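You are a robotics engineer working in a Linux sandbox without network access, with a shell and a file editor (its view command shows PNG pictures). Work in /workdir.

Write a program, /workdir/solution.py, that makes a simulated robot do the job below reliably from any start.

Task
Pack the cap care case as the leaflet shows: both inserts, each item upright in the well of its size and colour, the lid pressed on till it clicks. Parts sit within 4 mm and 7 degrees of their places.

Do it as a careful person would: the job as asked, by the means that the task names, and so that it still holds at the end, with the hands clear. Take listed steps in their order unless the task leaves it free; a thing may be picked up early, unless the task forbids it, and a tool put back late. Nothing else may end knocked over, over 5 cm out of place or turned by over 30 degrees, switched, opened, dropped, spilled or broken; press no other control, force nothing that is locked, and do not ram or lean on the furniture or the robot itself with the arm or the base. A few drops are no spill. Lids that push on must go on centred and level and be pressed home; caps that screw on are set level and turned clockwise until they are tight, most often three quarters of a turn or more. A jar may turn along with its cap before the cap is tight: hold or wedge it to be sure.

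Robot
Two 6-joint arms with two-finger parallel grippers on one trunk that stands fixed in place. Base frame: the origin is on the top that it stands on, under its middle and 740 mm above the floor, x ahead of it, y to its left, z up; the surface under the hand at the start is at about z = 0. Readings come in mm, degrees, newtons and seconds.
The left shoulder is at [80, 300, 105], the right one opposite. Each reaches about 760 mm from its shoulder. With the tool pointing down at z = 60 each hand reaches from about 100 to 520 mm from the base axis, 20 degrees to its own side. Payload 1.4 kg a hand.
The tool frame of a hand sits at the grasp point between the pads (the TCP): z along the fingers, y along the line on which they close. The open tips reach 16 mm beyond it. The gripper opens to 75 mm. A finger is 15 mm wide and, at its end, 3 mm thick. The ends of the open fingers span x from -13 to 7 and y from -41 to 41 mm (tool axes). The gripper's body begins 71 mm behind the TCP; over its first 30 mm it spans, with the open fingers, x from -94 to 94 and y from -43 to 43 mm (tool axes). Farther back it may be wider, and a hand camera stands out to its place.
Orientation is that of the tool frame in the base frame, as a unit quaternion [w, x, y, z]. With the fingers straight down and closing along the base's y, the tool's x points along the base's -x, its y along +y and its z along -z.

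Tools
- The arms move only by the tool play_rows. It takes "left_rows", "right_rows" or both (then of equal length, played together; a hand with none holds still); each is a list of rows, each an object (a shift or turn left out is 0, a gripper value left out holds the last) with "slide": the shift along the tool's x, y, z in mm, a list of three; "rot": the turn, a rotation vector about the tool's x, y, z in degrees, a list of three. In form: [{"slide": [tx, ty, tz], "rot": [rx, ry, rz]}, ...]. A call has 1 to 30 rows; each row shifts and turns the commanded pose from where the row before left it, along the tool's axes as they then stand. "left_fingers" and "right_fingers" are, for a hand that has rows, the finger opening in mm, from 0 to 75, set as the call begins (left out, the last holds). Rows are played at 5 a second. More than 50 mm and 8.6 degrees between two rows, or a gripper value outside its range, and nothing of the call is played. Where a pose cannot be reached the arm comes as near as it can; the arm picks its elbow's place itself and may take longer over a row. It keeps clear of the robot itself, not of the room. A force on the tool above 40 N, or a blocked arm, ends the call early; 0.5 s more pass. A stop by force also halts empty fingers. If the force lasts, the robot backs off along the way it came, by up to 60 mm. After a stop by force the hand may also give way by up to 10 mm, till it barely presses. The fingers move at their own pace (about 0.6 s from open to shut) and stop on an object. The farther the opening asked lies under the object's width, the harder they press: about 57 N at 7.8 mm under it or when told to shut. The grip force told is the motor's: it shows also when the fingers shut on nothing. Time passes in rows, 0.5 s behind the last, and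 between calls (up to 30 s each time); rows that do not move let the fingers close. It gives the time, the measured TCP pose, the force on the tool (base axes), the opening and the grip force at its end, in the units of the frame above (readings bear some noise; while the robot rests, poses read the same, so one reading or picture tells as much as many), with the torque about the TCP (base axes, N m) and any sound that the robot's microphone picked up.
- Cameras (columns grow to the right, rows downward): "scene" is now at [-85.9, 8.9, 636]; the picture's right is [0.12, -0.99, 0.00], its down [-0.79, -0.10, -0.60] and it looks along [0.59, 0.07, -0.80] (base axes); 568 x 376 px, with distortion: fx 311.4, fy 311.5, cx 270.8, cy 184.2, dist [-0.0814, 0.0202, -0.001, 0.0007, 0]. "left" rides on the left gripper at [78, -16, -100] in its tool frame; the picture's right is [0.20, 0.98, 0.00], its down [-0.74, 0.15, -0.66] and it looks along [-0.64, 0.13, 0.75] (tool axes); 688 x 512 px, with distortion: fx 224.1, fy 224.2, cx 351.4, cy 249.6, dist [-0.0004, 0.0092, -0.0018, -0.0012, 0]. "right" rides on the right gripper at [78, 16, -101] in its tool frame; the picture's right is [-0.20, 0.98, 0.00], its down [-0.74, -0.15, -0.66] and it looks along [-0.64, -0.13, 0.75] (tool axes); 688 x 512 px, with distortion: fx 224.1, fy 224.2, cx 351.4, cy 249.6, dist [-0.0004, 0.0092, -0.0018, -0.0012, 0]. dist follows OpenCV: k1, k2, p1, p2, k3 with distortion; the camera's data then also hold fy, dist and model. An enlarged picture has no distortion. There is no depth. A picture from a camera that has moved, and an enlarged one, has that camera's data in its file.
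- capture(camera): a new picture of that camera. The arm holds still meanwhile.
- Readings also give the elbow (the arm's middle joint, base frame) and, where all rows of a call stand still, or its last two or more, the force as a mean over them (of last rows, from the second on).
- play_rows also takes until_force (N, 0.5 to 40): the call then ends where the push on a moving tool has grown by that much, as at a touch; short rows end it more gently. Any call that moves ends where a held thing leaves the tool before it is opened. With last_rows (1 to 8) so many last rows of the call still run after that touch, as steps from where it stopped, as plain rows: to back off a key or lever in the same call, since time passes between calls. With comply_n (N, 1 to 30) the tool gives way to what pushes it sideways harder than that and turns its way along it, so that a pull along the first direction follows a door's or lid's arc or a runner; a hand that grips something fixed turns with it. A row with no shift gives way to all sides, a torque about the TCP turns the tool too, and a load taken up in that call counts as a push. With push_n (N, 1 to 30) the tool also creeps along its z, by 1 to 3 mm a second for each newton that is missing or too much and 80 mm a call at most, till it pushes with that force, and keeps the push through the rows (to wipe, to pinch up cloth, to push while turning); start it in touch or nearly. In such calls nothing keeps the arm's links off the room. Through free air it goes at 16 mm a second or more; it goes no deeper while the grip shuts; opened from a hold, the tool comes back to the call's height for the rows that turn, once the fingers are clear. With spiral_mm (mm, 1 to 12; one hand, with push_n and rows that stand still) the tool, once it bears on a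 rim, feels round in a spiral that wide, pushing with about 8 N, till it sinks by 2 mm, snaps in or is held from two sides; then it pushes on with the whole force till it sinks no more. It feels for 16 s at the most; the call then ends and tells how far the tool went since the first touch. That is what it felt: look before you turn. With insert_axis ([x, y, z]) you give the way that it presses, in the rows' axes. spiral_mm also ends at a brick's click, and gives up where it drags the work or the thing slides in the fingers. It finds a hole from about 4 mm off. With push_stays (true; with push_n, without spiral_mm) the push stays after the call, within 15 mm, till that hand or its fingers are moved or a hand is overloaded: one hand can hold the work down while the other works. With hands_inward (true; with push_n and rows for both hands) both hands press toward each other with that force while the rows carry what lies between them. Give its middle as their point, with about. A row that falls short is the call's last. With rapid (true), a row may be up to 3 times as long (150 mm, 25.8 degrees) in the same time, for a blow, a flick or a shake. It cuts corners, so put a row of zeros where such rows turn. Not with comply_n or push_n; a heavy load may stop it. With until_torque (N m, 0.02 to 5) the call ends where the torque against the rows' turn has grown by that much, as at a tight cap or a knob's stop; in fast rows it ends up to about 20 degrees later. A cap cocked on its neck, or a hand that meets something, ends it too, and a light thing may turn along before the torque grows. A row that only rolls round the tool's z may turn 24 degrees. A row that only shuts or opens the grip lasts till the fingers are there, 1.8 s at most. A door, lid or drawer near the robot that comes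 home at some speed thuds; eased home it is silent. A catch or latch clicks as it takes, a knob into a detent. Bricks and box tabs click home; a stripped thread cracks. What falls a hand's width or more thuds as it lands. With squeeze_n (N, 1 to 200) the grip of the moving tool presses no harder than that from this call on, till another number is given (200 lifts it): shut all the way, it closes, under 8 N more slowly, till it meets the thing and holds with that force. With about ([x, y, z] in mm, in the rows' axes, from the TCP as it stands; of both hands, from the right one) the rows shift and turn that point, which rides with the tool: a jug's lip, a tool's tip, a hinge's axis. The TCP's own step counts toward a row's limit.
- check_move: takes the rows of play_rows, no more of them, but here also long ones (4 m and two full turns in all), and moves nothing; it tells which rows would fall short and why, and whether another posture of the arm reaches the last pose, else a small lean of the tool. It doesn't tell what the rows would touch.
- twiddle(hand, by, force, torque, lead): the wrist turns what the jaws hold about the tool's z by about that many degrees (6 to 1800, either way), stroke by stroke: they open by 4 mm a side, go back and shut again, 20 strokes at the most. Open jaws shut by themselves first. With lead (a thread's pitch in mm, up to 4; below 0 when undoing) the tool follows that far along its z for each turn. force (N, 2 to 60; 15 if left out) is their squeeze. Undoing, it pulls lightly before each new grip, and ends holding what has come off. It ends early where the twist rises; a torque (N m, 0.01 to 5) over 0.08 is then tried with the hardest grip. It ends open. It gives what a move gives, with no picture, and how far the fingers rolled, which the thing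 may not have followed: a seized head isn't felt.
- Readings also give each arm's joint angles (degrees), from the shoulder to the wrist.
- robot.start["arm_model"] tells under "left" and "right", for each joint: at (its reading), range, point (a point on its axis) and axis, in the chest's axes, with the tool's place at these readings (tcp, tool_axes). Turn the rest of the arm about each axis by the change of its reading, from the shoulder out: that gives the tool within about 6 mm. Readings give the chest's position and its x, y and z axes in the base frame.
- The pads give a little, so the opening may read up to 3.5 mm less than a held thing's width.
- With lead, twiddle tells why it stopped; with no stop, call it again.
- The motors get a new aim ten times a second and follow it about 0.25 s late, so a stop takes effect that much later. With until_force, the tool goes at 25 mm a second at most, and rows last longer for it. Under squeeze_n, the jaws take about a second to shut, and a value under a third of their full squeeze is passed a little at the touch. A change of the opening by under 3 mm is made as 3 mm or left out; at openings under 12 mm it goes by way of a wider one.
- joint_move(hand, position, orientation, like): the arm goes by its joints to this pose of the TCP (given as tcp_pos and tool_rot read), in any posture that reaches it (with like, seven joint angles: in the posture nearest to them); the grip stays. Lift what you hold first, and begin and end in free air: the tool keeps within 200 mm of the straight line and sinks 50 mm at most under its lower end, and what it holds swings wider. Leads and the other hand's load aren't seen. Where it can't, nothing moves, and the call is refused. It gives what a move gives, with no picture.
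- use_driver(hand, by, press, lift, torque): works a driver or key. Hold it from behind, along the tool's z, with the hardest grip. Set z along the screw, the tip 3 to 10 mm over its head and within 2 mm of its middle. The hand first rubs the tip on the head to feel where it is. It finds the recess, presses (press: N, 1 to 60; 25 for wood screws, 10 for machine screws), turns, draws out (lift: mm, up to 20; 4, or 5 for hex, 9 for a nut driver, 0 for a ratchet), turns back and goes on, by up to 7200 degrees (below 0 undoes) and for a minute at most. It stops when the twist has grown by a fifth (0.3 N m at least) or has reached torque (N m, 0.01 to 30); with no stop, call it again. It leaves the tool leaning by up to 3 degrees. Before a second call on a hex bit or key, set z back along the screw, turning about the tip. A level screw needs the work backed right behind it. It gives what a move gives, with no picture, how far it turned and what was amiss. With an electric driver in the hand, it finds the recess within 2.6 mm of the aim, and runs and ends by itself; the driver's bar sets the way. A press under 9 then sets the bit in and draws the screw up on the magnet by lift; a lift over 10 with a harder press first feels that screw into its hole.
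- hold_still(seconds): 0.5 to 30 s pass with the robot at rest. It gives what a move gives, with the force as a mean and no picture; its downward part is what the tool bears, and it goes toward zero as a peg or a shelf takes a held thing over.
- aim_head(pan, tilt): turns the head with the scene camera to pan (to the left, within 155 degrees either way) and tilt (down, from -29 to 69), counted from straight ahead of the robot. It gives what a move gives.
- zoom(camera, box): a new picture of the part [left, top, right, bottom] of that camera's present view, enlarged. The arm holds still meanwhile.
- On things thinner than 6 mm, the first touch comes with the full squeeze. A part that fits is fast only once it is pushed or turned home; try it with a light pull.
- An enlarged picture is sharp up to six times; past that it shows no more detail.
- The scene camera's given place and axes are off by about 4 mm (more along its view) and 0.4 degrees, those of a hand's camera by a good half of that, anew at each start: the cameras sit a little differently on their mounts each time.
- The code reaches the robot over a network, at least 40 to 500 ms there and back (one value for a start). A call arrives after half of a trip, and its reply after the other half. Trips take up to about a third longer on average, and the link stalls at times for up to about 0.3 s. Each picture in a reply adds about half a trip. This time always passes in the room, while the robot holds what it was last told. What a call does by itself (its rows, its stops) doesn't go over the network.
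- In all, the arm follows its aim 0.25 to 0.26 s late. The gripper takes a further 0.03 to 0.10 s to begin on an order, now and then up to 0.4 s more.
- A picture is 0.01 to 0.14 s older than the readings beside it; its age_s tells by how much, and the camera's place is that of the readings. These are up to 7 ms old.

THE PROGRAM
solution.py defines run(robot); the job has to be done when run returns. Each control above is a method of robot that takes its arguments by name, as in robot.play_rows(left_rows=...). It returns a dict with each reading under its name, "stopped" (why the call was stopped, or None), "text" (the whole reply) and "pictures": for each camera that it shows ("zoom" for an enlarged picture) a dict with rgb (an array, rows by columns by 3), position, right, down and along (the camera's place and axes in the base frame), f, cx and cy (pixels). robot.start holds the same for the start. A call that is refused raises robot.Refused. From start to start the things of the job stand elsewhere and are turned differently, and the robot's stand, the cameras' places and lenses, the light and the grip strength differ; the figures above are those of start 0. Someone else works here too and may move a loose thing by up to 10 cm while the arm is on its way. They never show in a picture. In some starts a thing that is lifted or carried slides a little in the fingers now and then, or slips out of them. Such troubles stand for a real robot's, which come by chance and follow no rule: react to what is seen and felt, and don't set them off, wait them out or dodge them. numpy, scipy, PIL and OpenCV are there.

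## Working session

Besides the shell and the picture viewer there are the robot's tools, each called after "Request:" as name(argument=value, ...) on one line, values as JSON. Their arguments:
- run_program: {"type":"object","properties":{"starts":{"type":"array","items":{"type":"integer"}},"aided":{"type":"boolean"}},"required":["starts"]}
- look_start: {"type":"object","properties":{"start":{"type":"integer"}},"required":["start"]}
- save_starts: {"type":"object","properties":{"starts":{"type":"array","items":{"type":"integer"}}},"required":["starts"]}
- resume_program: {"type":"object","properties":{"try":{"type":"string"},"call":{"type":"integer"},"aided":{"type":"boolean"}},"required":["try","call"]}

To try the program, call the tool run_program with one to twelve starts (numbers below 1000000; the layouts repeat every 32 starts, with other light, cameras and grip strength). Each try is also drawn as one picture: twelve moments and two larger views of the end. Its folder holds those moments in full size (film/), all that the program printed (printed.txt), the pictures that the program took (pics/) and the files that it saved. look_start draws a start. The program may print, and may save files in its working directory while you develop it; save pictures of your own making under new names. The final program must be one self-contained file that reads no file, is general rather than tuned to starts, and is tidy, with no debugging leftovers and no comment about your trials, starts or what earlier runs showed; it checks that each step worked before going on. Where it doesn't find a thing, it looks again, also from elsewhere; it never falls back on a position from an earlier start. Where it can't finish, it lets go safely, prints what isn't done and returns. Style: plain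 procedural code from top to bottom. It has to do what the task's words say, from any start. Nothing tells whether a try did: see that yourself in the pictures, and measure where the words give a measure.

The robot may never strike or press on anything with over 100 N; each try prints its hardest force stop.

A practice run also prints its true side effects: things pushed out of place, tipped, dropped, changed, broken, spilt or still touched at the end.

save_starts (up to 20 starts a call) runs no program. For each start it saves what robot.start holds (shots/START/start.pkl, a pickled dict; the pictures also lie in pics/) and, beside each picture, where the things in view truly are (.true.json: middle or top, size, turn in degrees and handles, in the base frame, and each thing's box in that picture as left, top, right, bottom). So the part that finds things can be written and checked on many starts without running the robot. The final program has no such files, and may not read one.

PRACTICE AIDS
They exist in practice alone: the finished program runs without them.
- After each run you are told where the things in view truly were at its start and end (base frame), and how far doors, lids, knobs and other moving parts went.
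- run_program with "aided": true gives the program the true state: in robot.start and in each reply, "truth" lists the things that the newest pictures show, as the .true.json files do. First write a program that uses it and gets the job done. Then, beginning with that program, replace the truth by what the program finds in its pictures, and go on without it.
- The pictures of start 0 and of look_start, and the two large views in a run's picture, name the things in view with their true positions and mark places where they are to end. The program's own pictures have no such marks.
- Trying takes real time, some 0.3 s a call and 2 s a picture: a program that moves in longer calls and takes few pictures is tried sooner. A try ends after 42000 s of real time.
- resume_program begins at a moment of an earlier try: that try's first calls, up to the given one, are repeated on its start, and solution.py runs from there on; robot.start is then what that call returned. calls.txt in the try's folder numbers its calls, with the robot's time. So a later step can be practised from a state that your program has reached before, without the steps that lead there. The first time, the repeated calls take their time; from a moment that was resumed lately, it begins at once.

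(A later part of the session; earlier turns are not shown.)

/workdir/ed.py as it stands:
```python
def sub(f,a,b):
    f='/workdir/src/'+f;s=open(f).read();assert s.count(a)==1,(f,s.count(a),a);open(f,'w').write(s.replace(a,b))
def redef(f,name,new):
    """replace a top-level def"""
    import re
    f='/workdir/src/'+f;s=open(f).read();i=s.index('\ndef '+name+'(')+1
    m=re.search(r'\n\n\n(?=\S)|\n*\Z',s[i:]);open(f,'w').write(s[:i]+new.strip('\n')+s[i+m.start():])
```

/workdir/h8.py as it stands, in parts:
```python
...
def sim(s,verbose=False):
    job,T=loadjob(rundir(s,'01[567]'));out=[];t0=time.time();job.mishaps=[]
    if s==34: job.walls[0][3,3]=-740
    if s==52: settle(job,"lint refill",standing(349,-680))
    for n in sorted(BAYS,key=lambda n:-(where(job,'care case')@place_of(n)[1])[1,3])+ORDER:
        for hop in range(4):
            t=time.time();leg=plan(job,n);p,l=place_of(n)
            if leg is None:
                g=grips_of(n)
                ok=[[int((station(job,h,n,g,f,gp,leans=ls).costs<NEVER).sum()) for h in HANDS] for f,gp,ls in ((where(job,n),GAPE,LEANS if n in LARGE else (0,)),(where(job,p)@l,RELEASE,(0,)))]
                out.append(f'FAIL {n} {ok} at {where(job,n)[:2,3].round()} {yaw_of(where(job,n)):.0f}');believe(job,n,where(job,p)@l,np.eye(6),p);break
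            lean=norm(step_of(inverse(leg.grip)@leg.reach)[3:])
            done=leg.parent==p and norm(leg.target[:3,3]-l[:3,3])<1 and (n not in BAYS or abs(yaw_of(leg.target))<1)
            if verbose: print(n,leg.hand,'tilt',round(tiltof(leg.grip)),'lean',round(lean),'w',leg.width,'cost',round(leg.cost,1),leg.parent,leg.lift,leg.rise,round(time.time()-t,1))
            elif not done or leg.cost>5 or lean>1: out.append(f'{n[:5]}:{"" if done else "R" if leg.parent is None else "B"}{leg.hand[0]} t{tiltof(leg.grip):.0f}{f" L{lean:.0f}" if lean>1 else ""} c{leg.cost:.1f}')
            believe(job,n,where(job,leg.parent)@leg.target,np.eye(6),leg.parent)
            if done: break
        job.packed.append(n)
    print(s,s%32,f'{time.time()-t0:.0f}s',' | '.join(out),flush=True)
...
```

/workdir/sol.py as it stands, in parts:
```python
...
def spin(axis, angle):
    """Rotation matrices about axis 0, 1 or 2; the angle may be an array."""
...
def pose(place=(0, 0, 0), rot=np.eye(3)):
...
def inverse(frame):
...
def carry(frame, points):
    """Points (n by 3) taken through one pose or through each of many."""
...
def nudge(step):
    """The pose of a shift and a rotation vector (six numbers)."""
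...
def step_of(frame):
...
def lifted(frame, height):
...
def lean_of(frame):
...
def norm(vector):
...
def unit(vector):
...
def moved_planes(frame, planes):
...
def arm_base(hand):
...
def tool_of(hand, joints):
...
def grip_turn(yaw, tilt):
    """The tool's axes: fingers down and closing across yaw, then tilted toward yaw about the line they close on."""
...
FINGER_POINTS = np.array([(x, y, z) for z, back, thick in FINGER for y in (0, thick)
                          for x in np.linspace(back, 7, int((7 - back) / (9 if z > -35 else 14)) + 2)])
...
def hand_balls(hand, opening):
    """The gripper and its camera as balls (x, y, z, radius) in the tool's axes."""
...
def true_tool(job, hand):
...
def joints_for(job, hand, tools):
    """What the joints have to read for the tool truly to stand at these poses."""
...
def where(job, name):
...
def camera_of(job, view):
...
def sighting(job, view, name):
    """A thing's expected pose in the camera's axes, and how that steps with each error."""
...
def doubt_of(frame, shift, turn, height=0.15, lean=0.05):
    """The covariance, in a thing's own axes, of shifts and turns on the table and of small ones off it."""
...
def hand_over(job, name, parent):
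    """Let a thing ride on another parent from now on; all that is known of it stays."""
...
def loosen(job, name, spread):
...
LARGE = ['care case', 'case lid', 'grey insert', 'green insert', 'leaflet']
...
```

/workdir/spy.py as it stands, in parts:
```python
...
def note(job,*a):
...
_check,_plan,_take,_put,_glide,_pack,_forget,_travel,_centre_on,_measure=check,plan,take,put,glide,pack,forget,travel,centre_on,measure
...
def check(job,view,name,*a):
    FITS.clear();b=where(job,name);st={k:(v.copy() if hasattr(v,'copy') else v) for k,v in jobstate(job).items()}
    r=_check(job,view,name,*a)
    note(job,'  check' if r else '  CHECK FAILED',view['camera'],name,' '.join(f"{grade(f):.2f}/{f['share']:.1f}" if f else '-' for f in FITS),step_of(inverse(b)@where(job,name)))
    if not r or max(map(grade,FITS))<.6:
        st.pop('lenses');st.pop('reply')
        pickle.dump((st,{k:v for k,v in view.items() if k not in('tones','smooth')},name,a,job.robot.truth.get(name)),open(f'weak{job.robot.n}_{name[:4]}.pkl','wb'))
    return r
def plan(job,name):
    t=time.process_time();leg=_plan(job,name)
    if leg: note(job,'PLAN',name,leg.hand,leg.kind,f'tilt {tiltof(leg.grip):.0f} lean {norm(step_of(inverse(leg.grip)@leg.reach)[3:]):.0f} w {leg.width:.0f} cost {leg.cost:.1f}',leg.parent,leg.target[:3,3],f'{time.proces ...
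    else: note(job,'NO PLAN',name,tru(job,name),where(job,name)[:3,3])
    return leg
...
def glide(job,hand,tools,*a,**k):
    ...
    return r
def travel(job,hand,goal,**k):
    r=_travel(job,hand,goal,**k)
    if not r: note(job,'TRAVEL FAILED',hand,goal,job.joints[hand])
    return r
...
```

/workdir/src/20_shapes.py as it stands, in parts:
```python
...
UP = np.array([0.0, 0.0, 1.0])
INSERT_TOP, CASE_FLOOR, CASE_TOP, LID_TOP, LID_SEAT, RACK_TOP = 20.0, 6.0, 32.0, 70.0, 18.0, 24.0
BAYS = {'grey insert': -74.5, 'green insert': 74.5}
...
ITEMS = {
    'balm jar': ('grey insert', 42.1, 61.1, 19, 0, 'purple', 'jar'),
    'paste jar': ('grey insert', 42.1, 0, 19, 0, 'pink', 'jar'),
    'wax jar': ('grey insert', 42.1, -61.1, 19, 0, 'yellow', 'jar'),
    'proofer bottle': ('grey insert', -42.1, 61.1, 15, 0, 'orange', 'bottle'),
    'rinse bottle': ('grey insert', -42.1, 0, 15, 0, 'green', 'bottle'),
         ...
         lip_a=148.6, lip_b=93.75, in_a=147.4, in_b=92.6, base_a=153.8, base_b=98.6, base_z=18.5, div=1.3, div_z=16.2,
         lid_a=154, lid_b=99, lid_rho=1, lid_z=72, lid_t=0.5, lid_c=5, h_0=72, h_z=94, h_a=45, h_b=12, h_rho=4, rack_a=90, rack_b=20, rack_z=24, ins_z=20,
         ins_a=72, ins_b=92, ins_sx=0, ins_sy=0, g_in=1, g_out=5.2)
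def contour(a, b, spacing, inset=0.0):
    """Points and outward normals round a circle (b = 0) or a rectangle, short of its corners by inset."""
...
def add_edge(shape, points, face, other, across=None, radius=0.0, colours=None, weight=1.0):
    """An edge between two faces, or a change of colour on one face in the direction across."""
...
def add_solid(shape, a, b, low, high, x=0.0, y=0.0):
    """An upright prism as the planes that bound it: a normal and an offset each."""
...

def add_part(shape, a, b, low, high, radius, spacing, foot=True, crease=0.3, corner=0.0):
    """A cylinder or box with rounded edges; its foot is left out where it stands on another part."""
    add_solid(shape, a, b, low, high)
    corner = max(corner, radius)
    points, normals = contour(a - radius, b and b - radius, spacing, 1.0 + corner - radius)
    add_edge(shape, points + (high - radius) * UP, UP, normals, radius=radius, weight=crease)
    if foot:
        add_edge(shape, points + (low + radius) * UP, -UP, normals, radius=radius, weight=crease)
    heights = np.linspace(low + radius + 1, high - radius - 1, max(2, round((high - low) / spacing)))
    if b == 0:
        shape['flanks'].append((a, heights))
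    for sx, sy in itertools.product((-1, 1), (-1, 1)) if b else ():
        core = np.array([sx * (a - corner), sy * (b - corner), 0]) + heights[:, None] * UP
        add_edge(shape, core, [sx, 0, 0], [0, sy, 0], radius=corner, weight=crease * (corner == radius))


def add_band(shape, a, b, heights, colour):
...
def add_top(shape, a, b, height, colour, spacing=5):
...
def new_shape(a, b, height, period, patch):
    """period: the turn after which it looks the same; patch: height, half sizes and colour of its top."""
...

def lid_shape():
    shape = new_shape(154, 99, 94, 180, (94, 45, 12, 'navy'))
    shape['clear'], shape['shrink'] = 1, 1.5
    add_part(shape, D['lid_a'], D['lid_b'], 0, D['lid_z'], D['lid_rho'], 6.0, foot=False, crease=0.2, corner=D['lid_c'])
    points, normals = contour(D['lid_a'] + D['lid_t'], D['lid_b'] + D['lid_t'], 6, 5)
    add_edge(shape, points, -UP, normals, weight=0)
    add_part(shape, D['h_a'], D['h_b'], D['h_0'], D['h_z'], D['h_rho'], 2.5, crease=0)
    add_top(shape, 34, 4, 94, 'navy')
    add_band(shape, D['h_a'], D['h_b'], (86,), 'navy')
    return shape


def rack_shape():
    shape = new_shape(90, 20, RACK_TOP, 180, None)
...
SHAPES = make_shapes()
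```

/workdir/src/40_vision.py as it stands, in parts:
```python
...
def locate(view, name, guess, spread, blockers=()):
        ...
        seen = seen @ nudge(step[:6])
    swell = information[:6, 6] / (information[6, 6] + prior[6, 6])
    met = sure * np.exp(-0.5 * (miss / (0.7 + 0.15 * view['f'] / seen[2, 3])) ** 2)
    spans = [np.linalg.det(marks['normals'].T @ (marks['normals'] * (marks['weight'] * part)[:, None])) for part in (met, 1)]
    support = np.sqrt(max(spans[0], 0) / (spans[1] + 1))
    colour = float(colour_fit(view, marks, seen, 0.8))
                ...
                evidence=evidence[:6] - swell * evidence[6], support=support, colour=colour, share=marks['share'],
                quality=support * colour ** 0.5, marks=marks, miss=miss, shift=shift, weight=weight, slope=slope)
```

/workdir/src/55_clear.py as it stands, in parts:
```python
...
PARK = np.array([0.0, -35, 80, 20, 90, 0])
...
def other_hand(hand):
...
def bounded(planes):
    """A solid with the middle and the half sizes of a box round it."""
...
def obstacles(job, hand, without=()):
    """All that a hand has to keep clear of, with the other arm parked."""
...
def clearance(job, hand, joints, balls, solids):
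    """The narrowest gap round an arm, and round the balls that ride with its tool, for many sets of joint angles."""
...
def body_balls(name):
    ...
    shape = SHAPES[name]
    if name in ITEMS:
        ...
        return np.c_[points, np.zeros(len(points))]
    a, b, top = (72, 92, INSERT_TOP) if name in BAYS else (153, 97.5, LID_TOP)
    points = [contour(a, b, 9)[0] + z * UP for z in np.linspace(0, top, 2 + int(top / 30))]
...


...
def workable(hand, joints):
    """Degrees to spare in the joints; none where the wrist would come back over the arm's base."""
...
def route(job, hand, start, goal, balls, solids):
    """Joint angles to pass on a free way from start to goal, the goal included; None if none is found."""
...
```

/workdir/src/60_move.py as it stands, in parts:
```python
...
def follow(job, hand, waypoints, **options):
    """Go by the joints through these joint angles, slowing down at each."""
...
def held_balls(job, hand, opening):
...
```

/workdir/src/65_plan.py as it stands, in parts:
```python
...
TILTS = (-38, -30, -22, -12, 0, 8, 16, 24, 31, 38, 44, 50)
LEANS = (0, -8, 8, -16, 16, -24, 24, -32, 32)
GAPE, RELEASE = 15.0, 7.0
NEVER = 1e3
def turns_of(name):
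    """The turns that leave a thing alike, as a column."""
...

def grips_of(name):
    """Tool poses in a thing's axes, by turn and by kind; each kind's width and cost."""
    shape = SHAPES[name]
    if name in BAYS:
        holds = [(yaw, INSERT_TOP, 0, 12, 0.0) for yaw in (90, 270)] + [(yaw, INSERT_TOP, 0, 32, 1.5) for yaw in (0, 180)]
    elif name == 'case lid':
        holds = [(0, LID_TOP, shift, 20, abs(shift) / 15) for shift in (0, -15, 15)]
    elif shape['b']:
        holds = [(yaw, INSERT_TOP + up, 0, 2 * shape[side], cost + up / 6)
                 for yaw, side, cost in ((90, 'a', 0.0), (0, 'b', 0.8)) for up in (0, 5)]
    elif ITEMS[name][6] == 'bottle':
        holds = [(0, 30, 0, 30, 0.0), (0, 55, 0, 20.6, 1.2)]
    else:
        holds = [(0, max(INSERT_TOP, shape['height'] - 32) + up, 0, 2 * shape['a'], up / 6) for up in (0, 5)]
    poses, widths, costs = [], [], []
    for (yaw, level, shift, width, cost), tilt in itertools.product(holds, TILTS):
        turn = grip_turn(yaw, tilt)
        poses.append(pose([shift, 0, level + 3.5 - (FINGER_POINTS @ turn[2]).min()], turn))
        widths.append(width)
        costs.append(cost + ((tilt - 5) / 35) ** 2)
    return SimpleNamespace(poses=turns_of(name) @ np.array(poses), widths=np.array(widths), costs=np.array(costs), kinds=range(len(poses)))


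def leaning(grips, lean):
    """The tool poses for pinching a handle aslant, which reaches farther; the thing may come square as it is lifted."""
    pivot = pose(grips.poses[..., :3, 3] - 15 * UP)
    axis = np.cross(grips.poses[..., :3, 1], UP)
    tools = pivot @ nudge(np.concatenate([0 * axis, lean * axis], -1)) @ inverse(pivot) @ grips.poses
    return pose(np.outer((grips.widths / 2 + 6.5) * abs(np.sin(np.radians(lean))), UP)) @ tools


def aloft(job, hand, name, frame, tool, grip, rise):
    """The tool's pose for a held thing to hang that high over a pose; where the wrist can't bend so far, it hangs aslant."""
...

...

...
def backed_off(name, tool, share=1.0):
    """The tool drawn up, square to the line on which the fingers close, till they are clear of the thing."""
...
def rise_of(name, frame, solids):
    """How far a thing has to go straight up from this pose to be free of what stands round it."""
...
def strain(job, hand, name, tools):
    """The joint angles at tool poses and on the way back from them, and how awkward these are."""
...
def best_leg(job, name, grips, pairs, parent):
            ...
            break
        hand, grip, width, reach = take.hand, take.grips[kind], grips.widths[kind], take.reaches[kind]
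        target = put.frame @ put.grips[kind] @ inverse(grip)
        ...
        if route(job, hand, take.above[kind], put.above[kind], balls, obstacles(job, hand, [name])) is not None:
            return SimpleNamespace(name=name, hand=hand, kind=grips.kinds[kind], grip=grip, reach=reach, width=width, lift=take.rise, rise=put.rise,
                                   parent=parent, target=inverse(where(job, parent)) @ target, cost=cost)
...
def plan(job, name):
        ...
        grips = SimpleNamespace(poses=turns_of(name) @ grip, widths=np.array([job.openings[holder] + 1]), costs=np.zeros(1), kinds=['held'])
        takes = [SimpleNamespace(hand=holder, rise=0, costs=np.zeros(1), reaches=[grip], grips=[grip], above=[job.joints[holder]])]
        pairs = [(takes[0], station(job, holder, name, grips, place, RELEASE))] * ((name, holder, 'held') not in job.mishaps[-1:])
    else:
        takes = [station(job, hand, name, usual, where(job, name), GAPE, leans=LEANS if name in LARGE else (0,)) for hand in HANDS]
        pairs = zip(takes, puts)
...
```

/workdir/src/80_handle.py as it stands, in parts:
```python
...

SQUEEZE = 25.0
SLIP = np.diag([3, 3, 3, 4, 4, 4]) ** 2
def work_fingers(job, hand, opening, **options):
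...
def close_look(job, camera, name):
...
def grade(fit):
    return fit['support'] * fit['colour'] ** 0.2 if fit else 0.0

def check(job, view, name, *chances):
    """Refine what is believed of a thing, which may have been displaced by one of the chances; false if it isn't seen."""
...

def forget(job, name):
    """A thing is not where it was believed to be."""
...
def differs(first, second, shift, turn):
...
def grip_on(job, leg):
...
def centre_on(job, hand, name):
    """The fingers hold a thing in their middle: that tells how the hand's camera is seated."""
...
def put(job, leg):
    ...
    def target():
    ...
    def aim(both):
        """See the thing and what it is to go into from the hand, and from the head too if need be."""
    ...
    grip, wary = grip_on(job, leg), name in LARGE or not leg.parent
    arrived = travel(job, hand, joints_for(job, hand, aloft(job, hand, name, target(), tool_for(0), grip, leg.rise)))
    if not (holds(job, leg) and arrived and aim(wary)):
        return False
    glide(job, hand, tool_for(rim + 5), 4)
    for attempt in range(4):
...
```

```bash
cd /workdir; python3 - <<'E'
from ed import *
redef('20_shapes.py','lid_shape','''
def lid_shape():
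    """A clear box that tapers toward its top, with a handle."""
    shape = new_shape(154, 99, 94, 180, (94, 45, 12, 'navy'))
    shape['clear'], shape['shrink'] = 1, 1.6
    add_part(shape, 152.5, 97.4, 0, 71, 0.0, 6.0, foot=False, crease=0.15)
    points, normals = contour(154, 99, 6, 5)
    add_edge(shape, points, -UP, normals, weight=0)
    add_part(shape, 45, 12, LID_TOP, 94, 4.5, 2.5, crease=0)
    add_top(shape, 34, 4, 94, 'navy')
    add_band(shape, 45, 12, (86,), 'navy')
    return shape
''')
redef('20_shapes.py','add_part','''
def add_part(shape, a, b, low, high, radius, spacing, foot=True, crease=0.3):
    """A cylinder or box with rounded edges; its foot is left out where it stands on another part."""
    add_solid(shape, a, b, low, high)
    points, normals = contour(a - radius, b and b - radius, spacing, 1.0)
    add_edge(shape, points + (high - radius) * UP, UP, normals, radius=radius, weight=crease)
    if foot:
        add_edge(shape, points + (low + radius) * UP, -UP, normals, radius=radius, weight=crease)
    heights = np.linspace(low + radius + 1, high - radius - 1, max(2, round((high - low) / spacing)))
    if b == 0:
        shape['flanks'].append((a, heights))
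    for sx, sy in itertools.product((-1, 1), (-1, 1)) if b else ():
        corner = np.array([sx * (a - radius), sy * (b - radius), 0])
        add_edge(shape, corner + heights[:, None] * UP, [sx, 0, 0], [0, sy, 0], radius=radius, weight=crease)
''')
sub('20_shapes.py','20.0, 6.0, 32.0, 70.0, 18.0, 24.0','20.0, 6.0, 32.0, 72.0, 18.0, 24.0')
sub('20_shapes.py',"lid_a=154, lid_b=99, lid_rho=1, lid_z=72, lid_t=0.5, lid_c=5, h_0=72, h_z=94, h_a=45, h_b=12, h_rho=4, ","")
sub('55_clear.py','(153, 97.5, LID_TOP)','(154, 99, LID_TOP)')
sub('40_vision.py',"quality=support * colour ** 0.5,","quality=support * colour ** 0.5, grade=support * colour ** (0.2 * (name != 'care case')),")
sub('80_handle.py',"fit['support'] * fit['colour'] ** 0.2 if fit","fit['grade'] if fit")
redef('65_plan.py','grips_of','''
def grips_of(name):
    """Tool poses in a thing's axes, by turn and by kind; each kind's width and cost.

    The tool tilts about the line on which the fingers close. On a handle it may also lean across that line, to reach farther.
    """
    shape = SHAPES[name]
    if name in BAYS:
        holds = [(yaw, INSERT_TOP, 0, 12, lean, 0.0) for yaw in (90, 270) for lean in LEANS]
        holds += [(yaw, INSERT_TOP, 0, 32, 0, 1.5) for yaw in (0, 180)]
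    elif name == 'case lid':
        holds = [(0, LID_TOP, 0, 24, lean, 0.0) for lean in LEANS]
    elif shape['b']:
        holds = [(yaw, INSERT_TOP + up, 0, 2 * shape[side], 0, cost + up / 6)
                 for yaw, side, cost in ((90, 'a', 0.0), (0, 'b', 0.8)) for up in (0, 5)]
    elif ITEMS[name][6] == 'bottle':
        holds = [(0, 30, 0, 30, 0, 0.0), (0, 55, 0, 20.6, 0, 1.2)]
    else:
        holds = [(0, max(INSERT_TOP, shape['height'] - 32) + up, 0, 2 * shape['a'], 0, up / 6) for up in (0, 5)]
    poses, widths, costs = [], [], []
    for (yaw, level, shift, width, lean, cost), tilt in itertools.product(holds, TILTS):
        turn = grip_turn(0, tilt)
        tips = pose([0, 0, level + 3.5 + (width / 2 + 6.5) * abs(np.sin(np.radians(lean)))], spin(2, yaw) @ spin(0, lean))
        poses.append(tips @ pose(-(FINGER_POINTS @ turn[2]).min() * UP, turn))
        widths.append(width)
        costs.append(cost + ((tilt - 5) / 35) ** 2 + lean ** 2 / 130)
    return SimpleNamespace(poses=turns_of(name) @ np.array(poses), widths=np.array(widths), costs=np.array(costs), kinds=range(len(poses)))
''')
s=open('src/65_plan.py').read()
s=s.replace('holds = [(yaw, INSERT_TOP, 0, 12, lean','holds = [(yaw, INSERT_TOP, 12, lean').replace('(yaw, INSERT_TOP, 0, 32, 0,','(yaw, INSERT_TOP, 32, 0,').replace('(0, LID_TOP, 0, 24,','(0, LID_TOP, 24,').replace('INSERT_TOP + up, 0, 2 *','INSERT_TOP + up, 2 *').replace('[(0, 30, 0, 30, 0, 0.0), (0, 55, 0, 20.6, 0, 1.2)]','[(0, 30, 30, 0, 0.0), (0, 55, 20.6, 0, 1.2)]').replace('+ up, 0, 2 * shape','+ up, 2 * shape').replace('(yaw, level, shift, width, lean, cost)','(yaw, level, width, lean, cost)')
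i=s.index('def leaning');j=s.index('def aloft');s=s[:i]+s[j:]
open('src/65_plan.py','w').write(s)
redef('65_plan.py','aloft','''
def aloft(job, hand, name, tool, grip, rise):
    """The pose of a tool with a thing in its grip, raised so far; where the wrist can't bend for that, the thing hangs aslant."""
    shape, frame = SHAPES[name], tool @ inverse(grip)
    foot = list(itertools.product((-shape['a'], shape['a']), (-shape['b'], shape['b']), [0]))
    ease = np.clip(1.6 * (joints_for(job, hand, lifted(tool, rise))[..., 3:4] - 80), 0, 18)
    axis = unit(np.cross(tool[..., :3, 3] - arm_base(hand), UP))
    held = pose(frame[..., :3, 3]) @ nudge(np.concatenate([0 * axis, ease * axis], -1)) @ pose(rot=frame[..., :3, :3])
    dip = carry(frame, foot)[..., 2].min(-1) - carry(held, foot)[..., 2].min(-1)
    return pose((rise + dip)[..., None] * UP) @ held @ grip
''')
redef('65_plan.py','station','''
def station(job, hand, name, grips, frame, gape, kinds=True):
    """What it costs to take a thing, or to let it go, at this pose: for each kind of grip, at its best turn."""
    solids = obstacles(job, hand, [name])
    itself = [bounded(moved_planes(frame, planes)) for planes in SHAPES[name]['solids']]
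    rise, tools = rise_of(name, frame, solids), frame @ grips.poses
    joints, costs = strain(job, hand, name, tools)
    joints = np.concatenate([joints, [joints_for(job, hand, aloft(job, hand, name, tools, grips.poses, rise))]])
    if gape == RELEASE and frame[2, 3] > 3:
        costs += (np.maximum(150 - lean_of(tools), 0) / 10) ** 2 + 75 * tools[..., 2, 1] ** 2
    costs = np.where(kinds & (workable(hand, joints[-1]) > 2), costs, NEVER)
    for width in set(grips.widths):
        for stage in range(4):
            pick = (costs < NEVER) & (grips.widths == width)
            if pick.any():
                balls = hand_balls(hand, width + gape * (stage < 3))
                costs[pick] += NEVER * (clearance(job, hand, joints[stage, pick], balls, solids + itself * (stage < 3)) < 1)
        pick = (costs < NEVER) & (grips.widths == width)
        if pick.any():
            room = clearance(job, hand, joints_for(job, hand, lifted(tools[pick], 6)), hand_balls(hand, width + gape), solids)
            costs[pick] += np.maximum(9.5 - room, 0) / 3
    best = costs.argmin(0), np.arange(len(grips.widths))
    return SimpleNamespace(hand=hand, frame=frame, rise=rise, costs=costs[best], grips=grips.poses[best], above=joints[-1][best])
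''')
sub('65_plan.py','''        hand, grip, width, reach = take.hand, take.grips[kind], grips.widths[kind], take.reaches[kind]''','''        hand, grip, width = take.hand, take.grips[kind], grips.widths[kind]''')
sub('65_plan.py','grip=grip, reach=reach, ','grip=grip, ')
sub('65_plan.py','reaches=[grip], ','')
sub('65_plan.py',', GAPE, leans=LEANS if name in LARGE else (0,))',', GAPE)')
sub('65_plan.py','GAPE, RELEASE = 15.0, 7.0','GAPE, RELEASE = 16.0, 7.0')
redef('60_move.py','travel','''
def travel(job, hand, goal, berth=0.0, **options):
    """Take an arm along a free way to these joint angles, with the other one parked.

    With a berth, it stops short of them where the gap round it falls under that.
    """
    other = other_hand(hand)
    if np.abs(job.joints[other] - PARK).max() > 6 and np.abs(goal - PARK).max() > 0 and not travel(job, other, PARK):
        return False
    balls, held = held_balls(job, hand, max(job.openings[hand], options.get('fingers', 0)))
    solids = obstacles(job, hand, held)
    way = route(job, hand, job.joints[hand], goal, balls, solids)
    if way is not None and berth:
        line = np.concatenate([np.linspace(a, b, 41)[1:] for a, b in zip([job.joints[hand], *way], way)])
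        away = norm(tool_of(hand, line)[:, :3, 3] - tool_of(hand, goal)[:3, 3])
        last = np.flatnonzero((clearance(job, hand, line, balls, solids) > berth) | (away > 90)).max(initial=0)
        way = [*way[:last // 40], line[last]]
    return way is not None and follow(job, hand, way, **options)
''')
redef('80_handle.py','take','''
def doubt_at(job, hand, joints, name):
    """How many mm a hand may be off from a thing when it comes to these joint angles."""
    there = SimpleNamespace(**{**vars(job), 'joints': {hand: joints}})
    slope = sighting(there, {'camera': hand}, name)[1][:3]
    return np.trace(slope @ job.cov @ slope.T) ** 0.5


def take(job, leg):
    """Pick a thing up; false if that didn't go as planned."""
    hand, name = leg.hand, leg.name
    frame = where(job, name)

    def tool_for(share):
        return backed_off(name, where(job, name) @ leg.grip, share)

    def still_there():
        if not check(job, close_look(job, hand, name), name, doubt_of(frame, 5, 5)):
            forget(job, name)
        return name in job.frames and not differs(frame, where(job, name), 7, 8)

    if doubt_at(job, hand, joints_for(job, hand, tool_for(1)), name) > UNSURE:
        if not travel(job, hand, joints_for(job, hand, tool_for(1)), 22, fingers=leg.width + GAPE):
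            return False
        check(job, close_look(job, hand, name), name, doubt_of(frame, 2, 2))
    if not (travel(job, hand, joints_for(job, hand, tool_for(1)), fingers=leg.width + GAPE) and still_there()):
        return False
    if differs(tool_for(1), true_tool(job, hand), 3, 3):
        glide(job, hand, tool_for(1), 5)
    if not (glide(job, hand, tool_for(0.45), 6) and still_there() and glide(job, hand, tool_for(0), 6)):
        return False
    if not differs(tool_for(0), true_tool(job, hand), 6, 4):
        work_fingers(job, hand, 0, squeeze_n=200 if name in LARGE else SQUEEZE)
    if not holds(job, leg):
        work_fingers(job, hand, leg.width + GAPE)
        glide(job, hand, backed_off(name, true_tool(job, hand)), 8)
        return False
    tool = true_tool(job, hand)
    loosen(job, name, doubt_of(frame, 1.5, 2, 0.5, 0.7))
    hand_over(job, name, hand)
    glide(job, hand, [lifted(tool, leg.lift - 10), aloft(job, hand, name, tool, grip_on(job, leg), leg.lift)], 6)
    if not holds(job, leg) or not check(job, close_look(job, hand, name), name, SLIP, 9 * SLIP):
        return False
    centre_on(job, hand, name)
    return not differs(leg.grip, grip_on(job, leg), 5, 6)
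''')
sub('80_handle.py','SQUEEZE = 25.0','SQUEEZE, UNSURE = 25.0, 3.0')
sub('80_handle.py','''    arrived = travel(job, hand, joints_for(job, hand, aloft(job, hand, name, target(), tool_for(0), grip, leg.rise)))
    if not (holds(job, leg) and arrived and aim(wary)):
        return False
''','''    for berth in (22, 0):
        above = joints_for(job, hand, aloft(job, hand, name, tool_for(0), grip_on(job, leg), leg.rise))
        if not berth or doubt_at(job, hand, above, leg.parent or 'care case') > UNSURE:
            arrived = travel(job, hand, above, berth)
            if not (holds(job, leg) and arrived and aim(wary)):
                return False
''')
sub('80_handle.py','''    if not differs(tool_for(0), true_tool(job, hand), 6, 4):
        work_fingers(job, hand, 0, squeeze_n=200 if name in LARGE else SQUEEZE)
    if not holds(job, leg):''','''    if not differs(tool_for(0), true_tool(job, hand), 6, 4):
        work_fingers(job, hand, 0, squeeze_n=200 if name in LARGE else SQUEEZE)
    if not holds(job, leg):''')
s=open('spy.py').read()
s=s.replace("lean {norm(step_of(inverse(leg.grip)@leg.reach)[3:]):.0f}","lean {np.degrees(np.arcsin(leg.grip[2,1])):.0f}").replace('def travel(job,hand,goal,**k):\n    r=_travel(job,hand,goal,**k)','def travel(job,hand,goal,*a,**k):\n    r=_travel(job,hand,goal,*a,**k)')
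s=s.replace('def forget(job','_doubt_at=doubt_at\ndef doubt_at(job,*a):\n    r=_doubt_at(job,*a);note(job,f"  doubt {r:.1f}");return r\ndef forget(job')
s=s.replace("FITS.clear();b=where(job,name)","FITS.clear();b=where(job,name);c=camera_of(job,view)[0]").replace("step_of(inverse(b)@where(job,name)))\n","step_of(inverse(b)@where(job,name)),f\"cam {norm(carry(camera_of(job,view)[0]@inverse(c),[b[:3,3]])[0]-b[:3,3]):.1f}\")\n")
open('spy.py','w').write(s)
s=open('h8.py').read()
s=s.replace("lean=norm(step_of(inverse(leg.grip)@leg.reach)[3:])","lean=abs(np.degrees(np.arcsin(leg.grip[2,1])))").replace("station(job,h,n,g,f,gp,leans=ls)","station(job,h,n,g,f,gp)")
open('h8.py','w').write(s)
E
./build.sh; export OMP_NUM_THREADS=1; (python3 h8.py 32 36 38 42 44 45 47 > /tmp/a.txt 2>&1 &) ; timeout 570 python3 h8.py 48 50 52 53 56 57 > /tmp/b.txt 2>&1; sleep 30; cat /tmp/a.txt /tmp/b.txt | cut -c1-260
```

```text
32 0 13s grey :Br t24 c0.8 | case :Rl t8 L24 c5.3
36 4 8s case :l t31 L8 c5.6
38 6 41s grey :r t38 L8 c4.3 | case :Rl t50 L16 c4.9
48 16 26s grey :Br t24 c0.9 | green:Rr t31 c1.1 | case :Rl t44 L8 c2.2
50 18 17s grey :Rr t31 c0.6 | case :Rl t16 L32 c9.0
52 20 10s case :l t38 L8 c4.9
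53 21 11s FAIL green insert [[0, 6], [0, 47]] at [ 534. -750.] -88 | case :Rr t50 c1.8
56 24 11s green:r t44 L8 c5.7 | case :Rl t-12 L8 c2.3
57 25 13s green:Rr t50 L8 c2.8 | case :Rl t24 c0.9
```

```bash
cd /workdir && cat /tmp/a.txt | tail -30 && wc -l src/*.py && cat build.sh
```

```text
32 0 13s grey :Br t24 c0.8 | case :Rl t8 L24 c5.3
36 4 8s case :l t31 L8 c5.6
38 6 41s grey :r t38 L8 c4.3 | case :Rl t50 L16 c4.9
42 10 76s green:r t50 c10.5 | grey :Rr t24 c1.2 | case :Rl t44 L8 c2.7
44 12 22s green:Rr t50 L8 c4.2 | grey :Rr t31 c3.1 | case :Rl t8 L24 c5.3
45 13 13s green:Rr t50 L8 c2.6 | case :Rl t-12 L8 c3.5
47 15 13s green:Rr t50 L8 c3.2
  104 src/10_base.py
  270 src/20_shapes.py
  121 src/30_arm.py
  198 src/40_vision.py
  298 src/45_belief.py
  141 src/50_find.py
  132 src/55_clear.py
   79 src/60_move.py
  190 src/65_plan.py
   76 src/70_survey.py
  176 src/80_handle.py
   46 src/90_run.py
 1831 total
#!/bin/bash
cd /workdir
cat src/[0-9]*.py > sol.py
if [ -n "$1" ]; then cat sol.py "$@" > solution.py; else cp sol.py solution.py; fi
python3 -c "import ast;ast.parse(open('/workdir/solution.py').read())"
```

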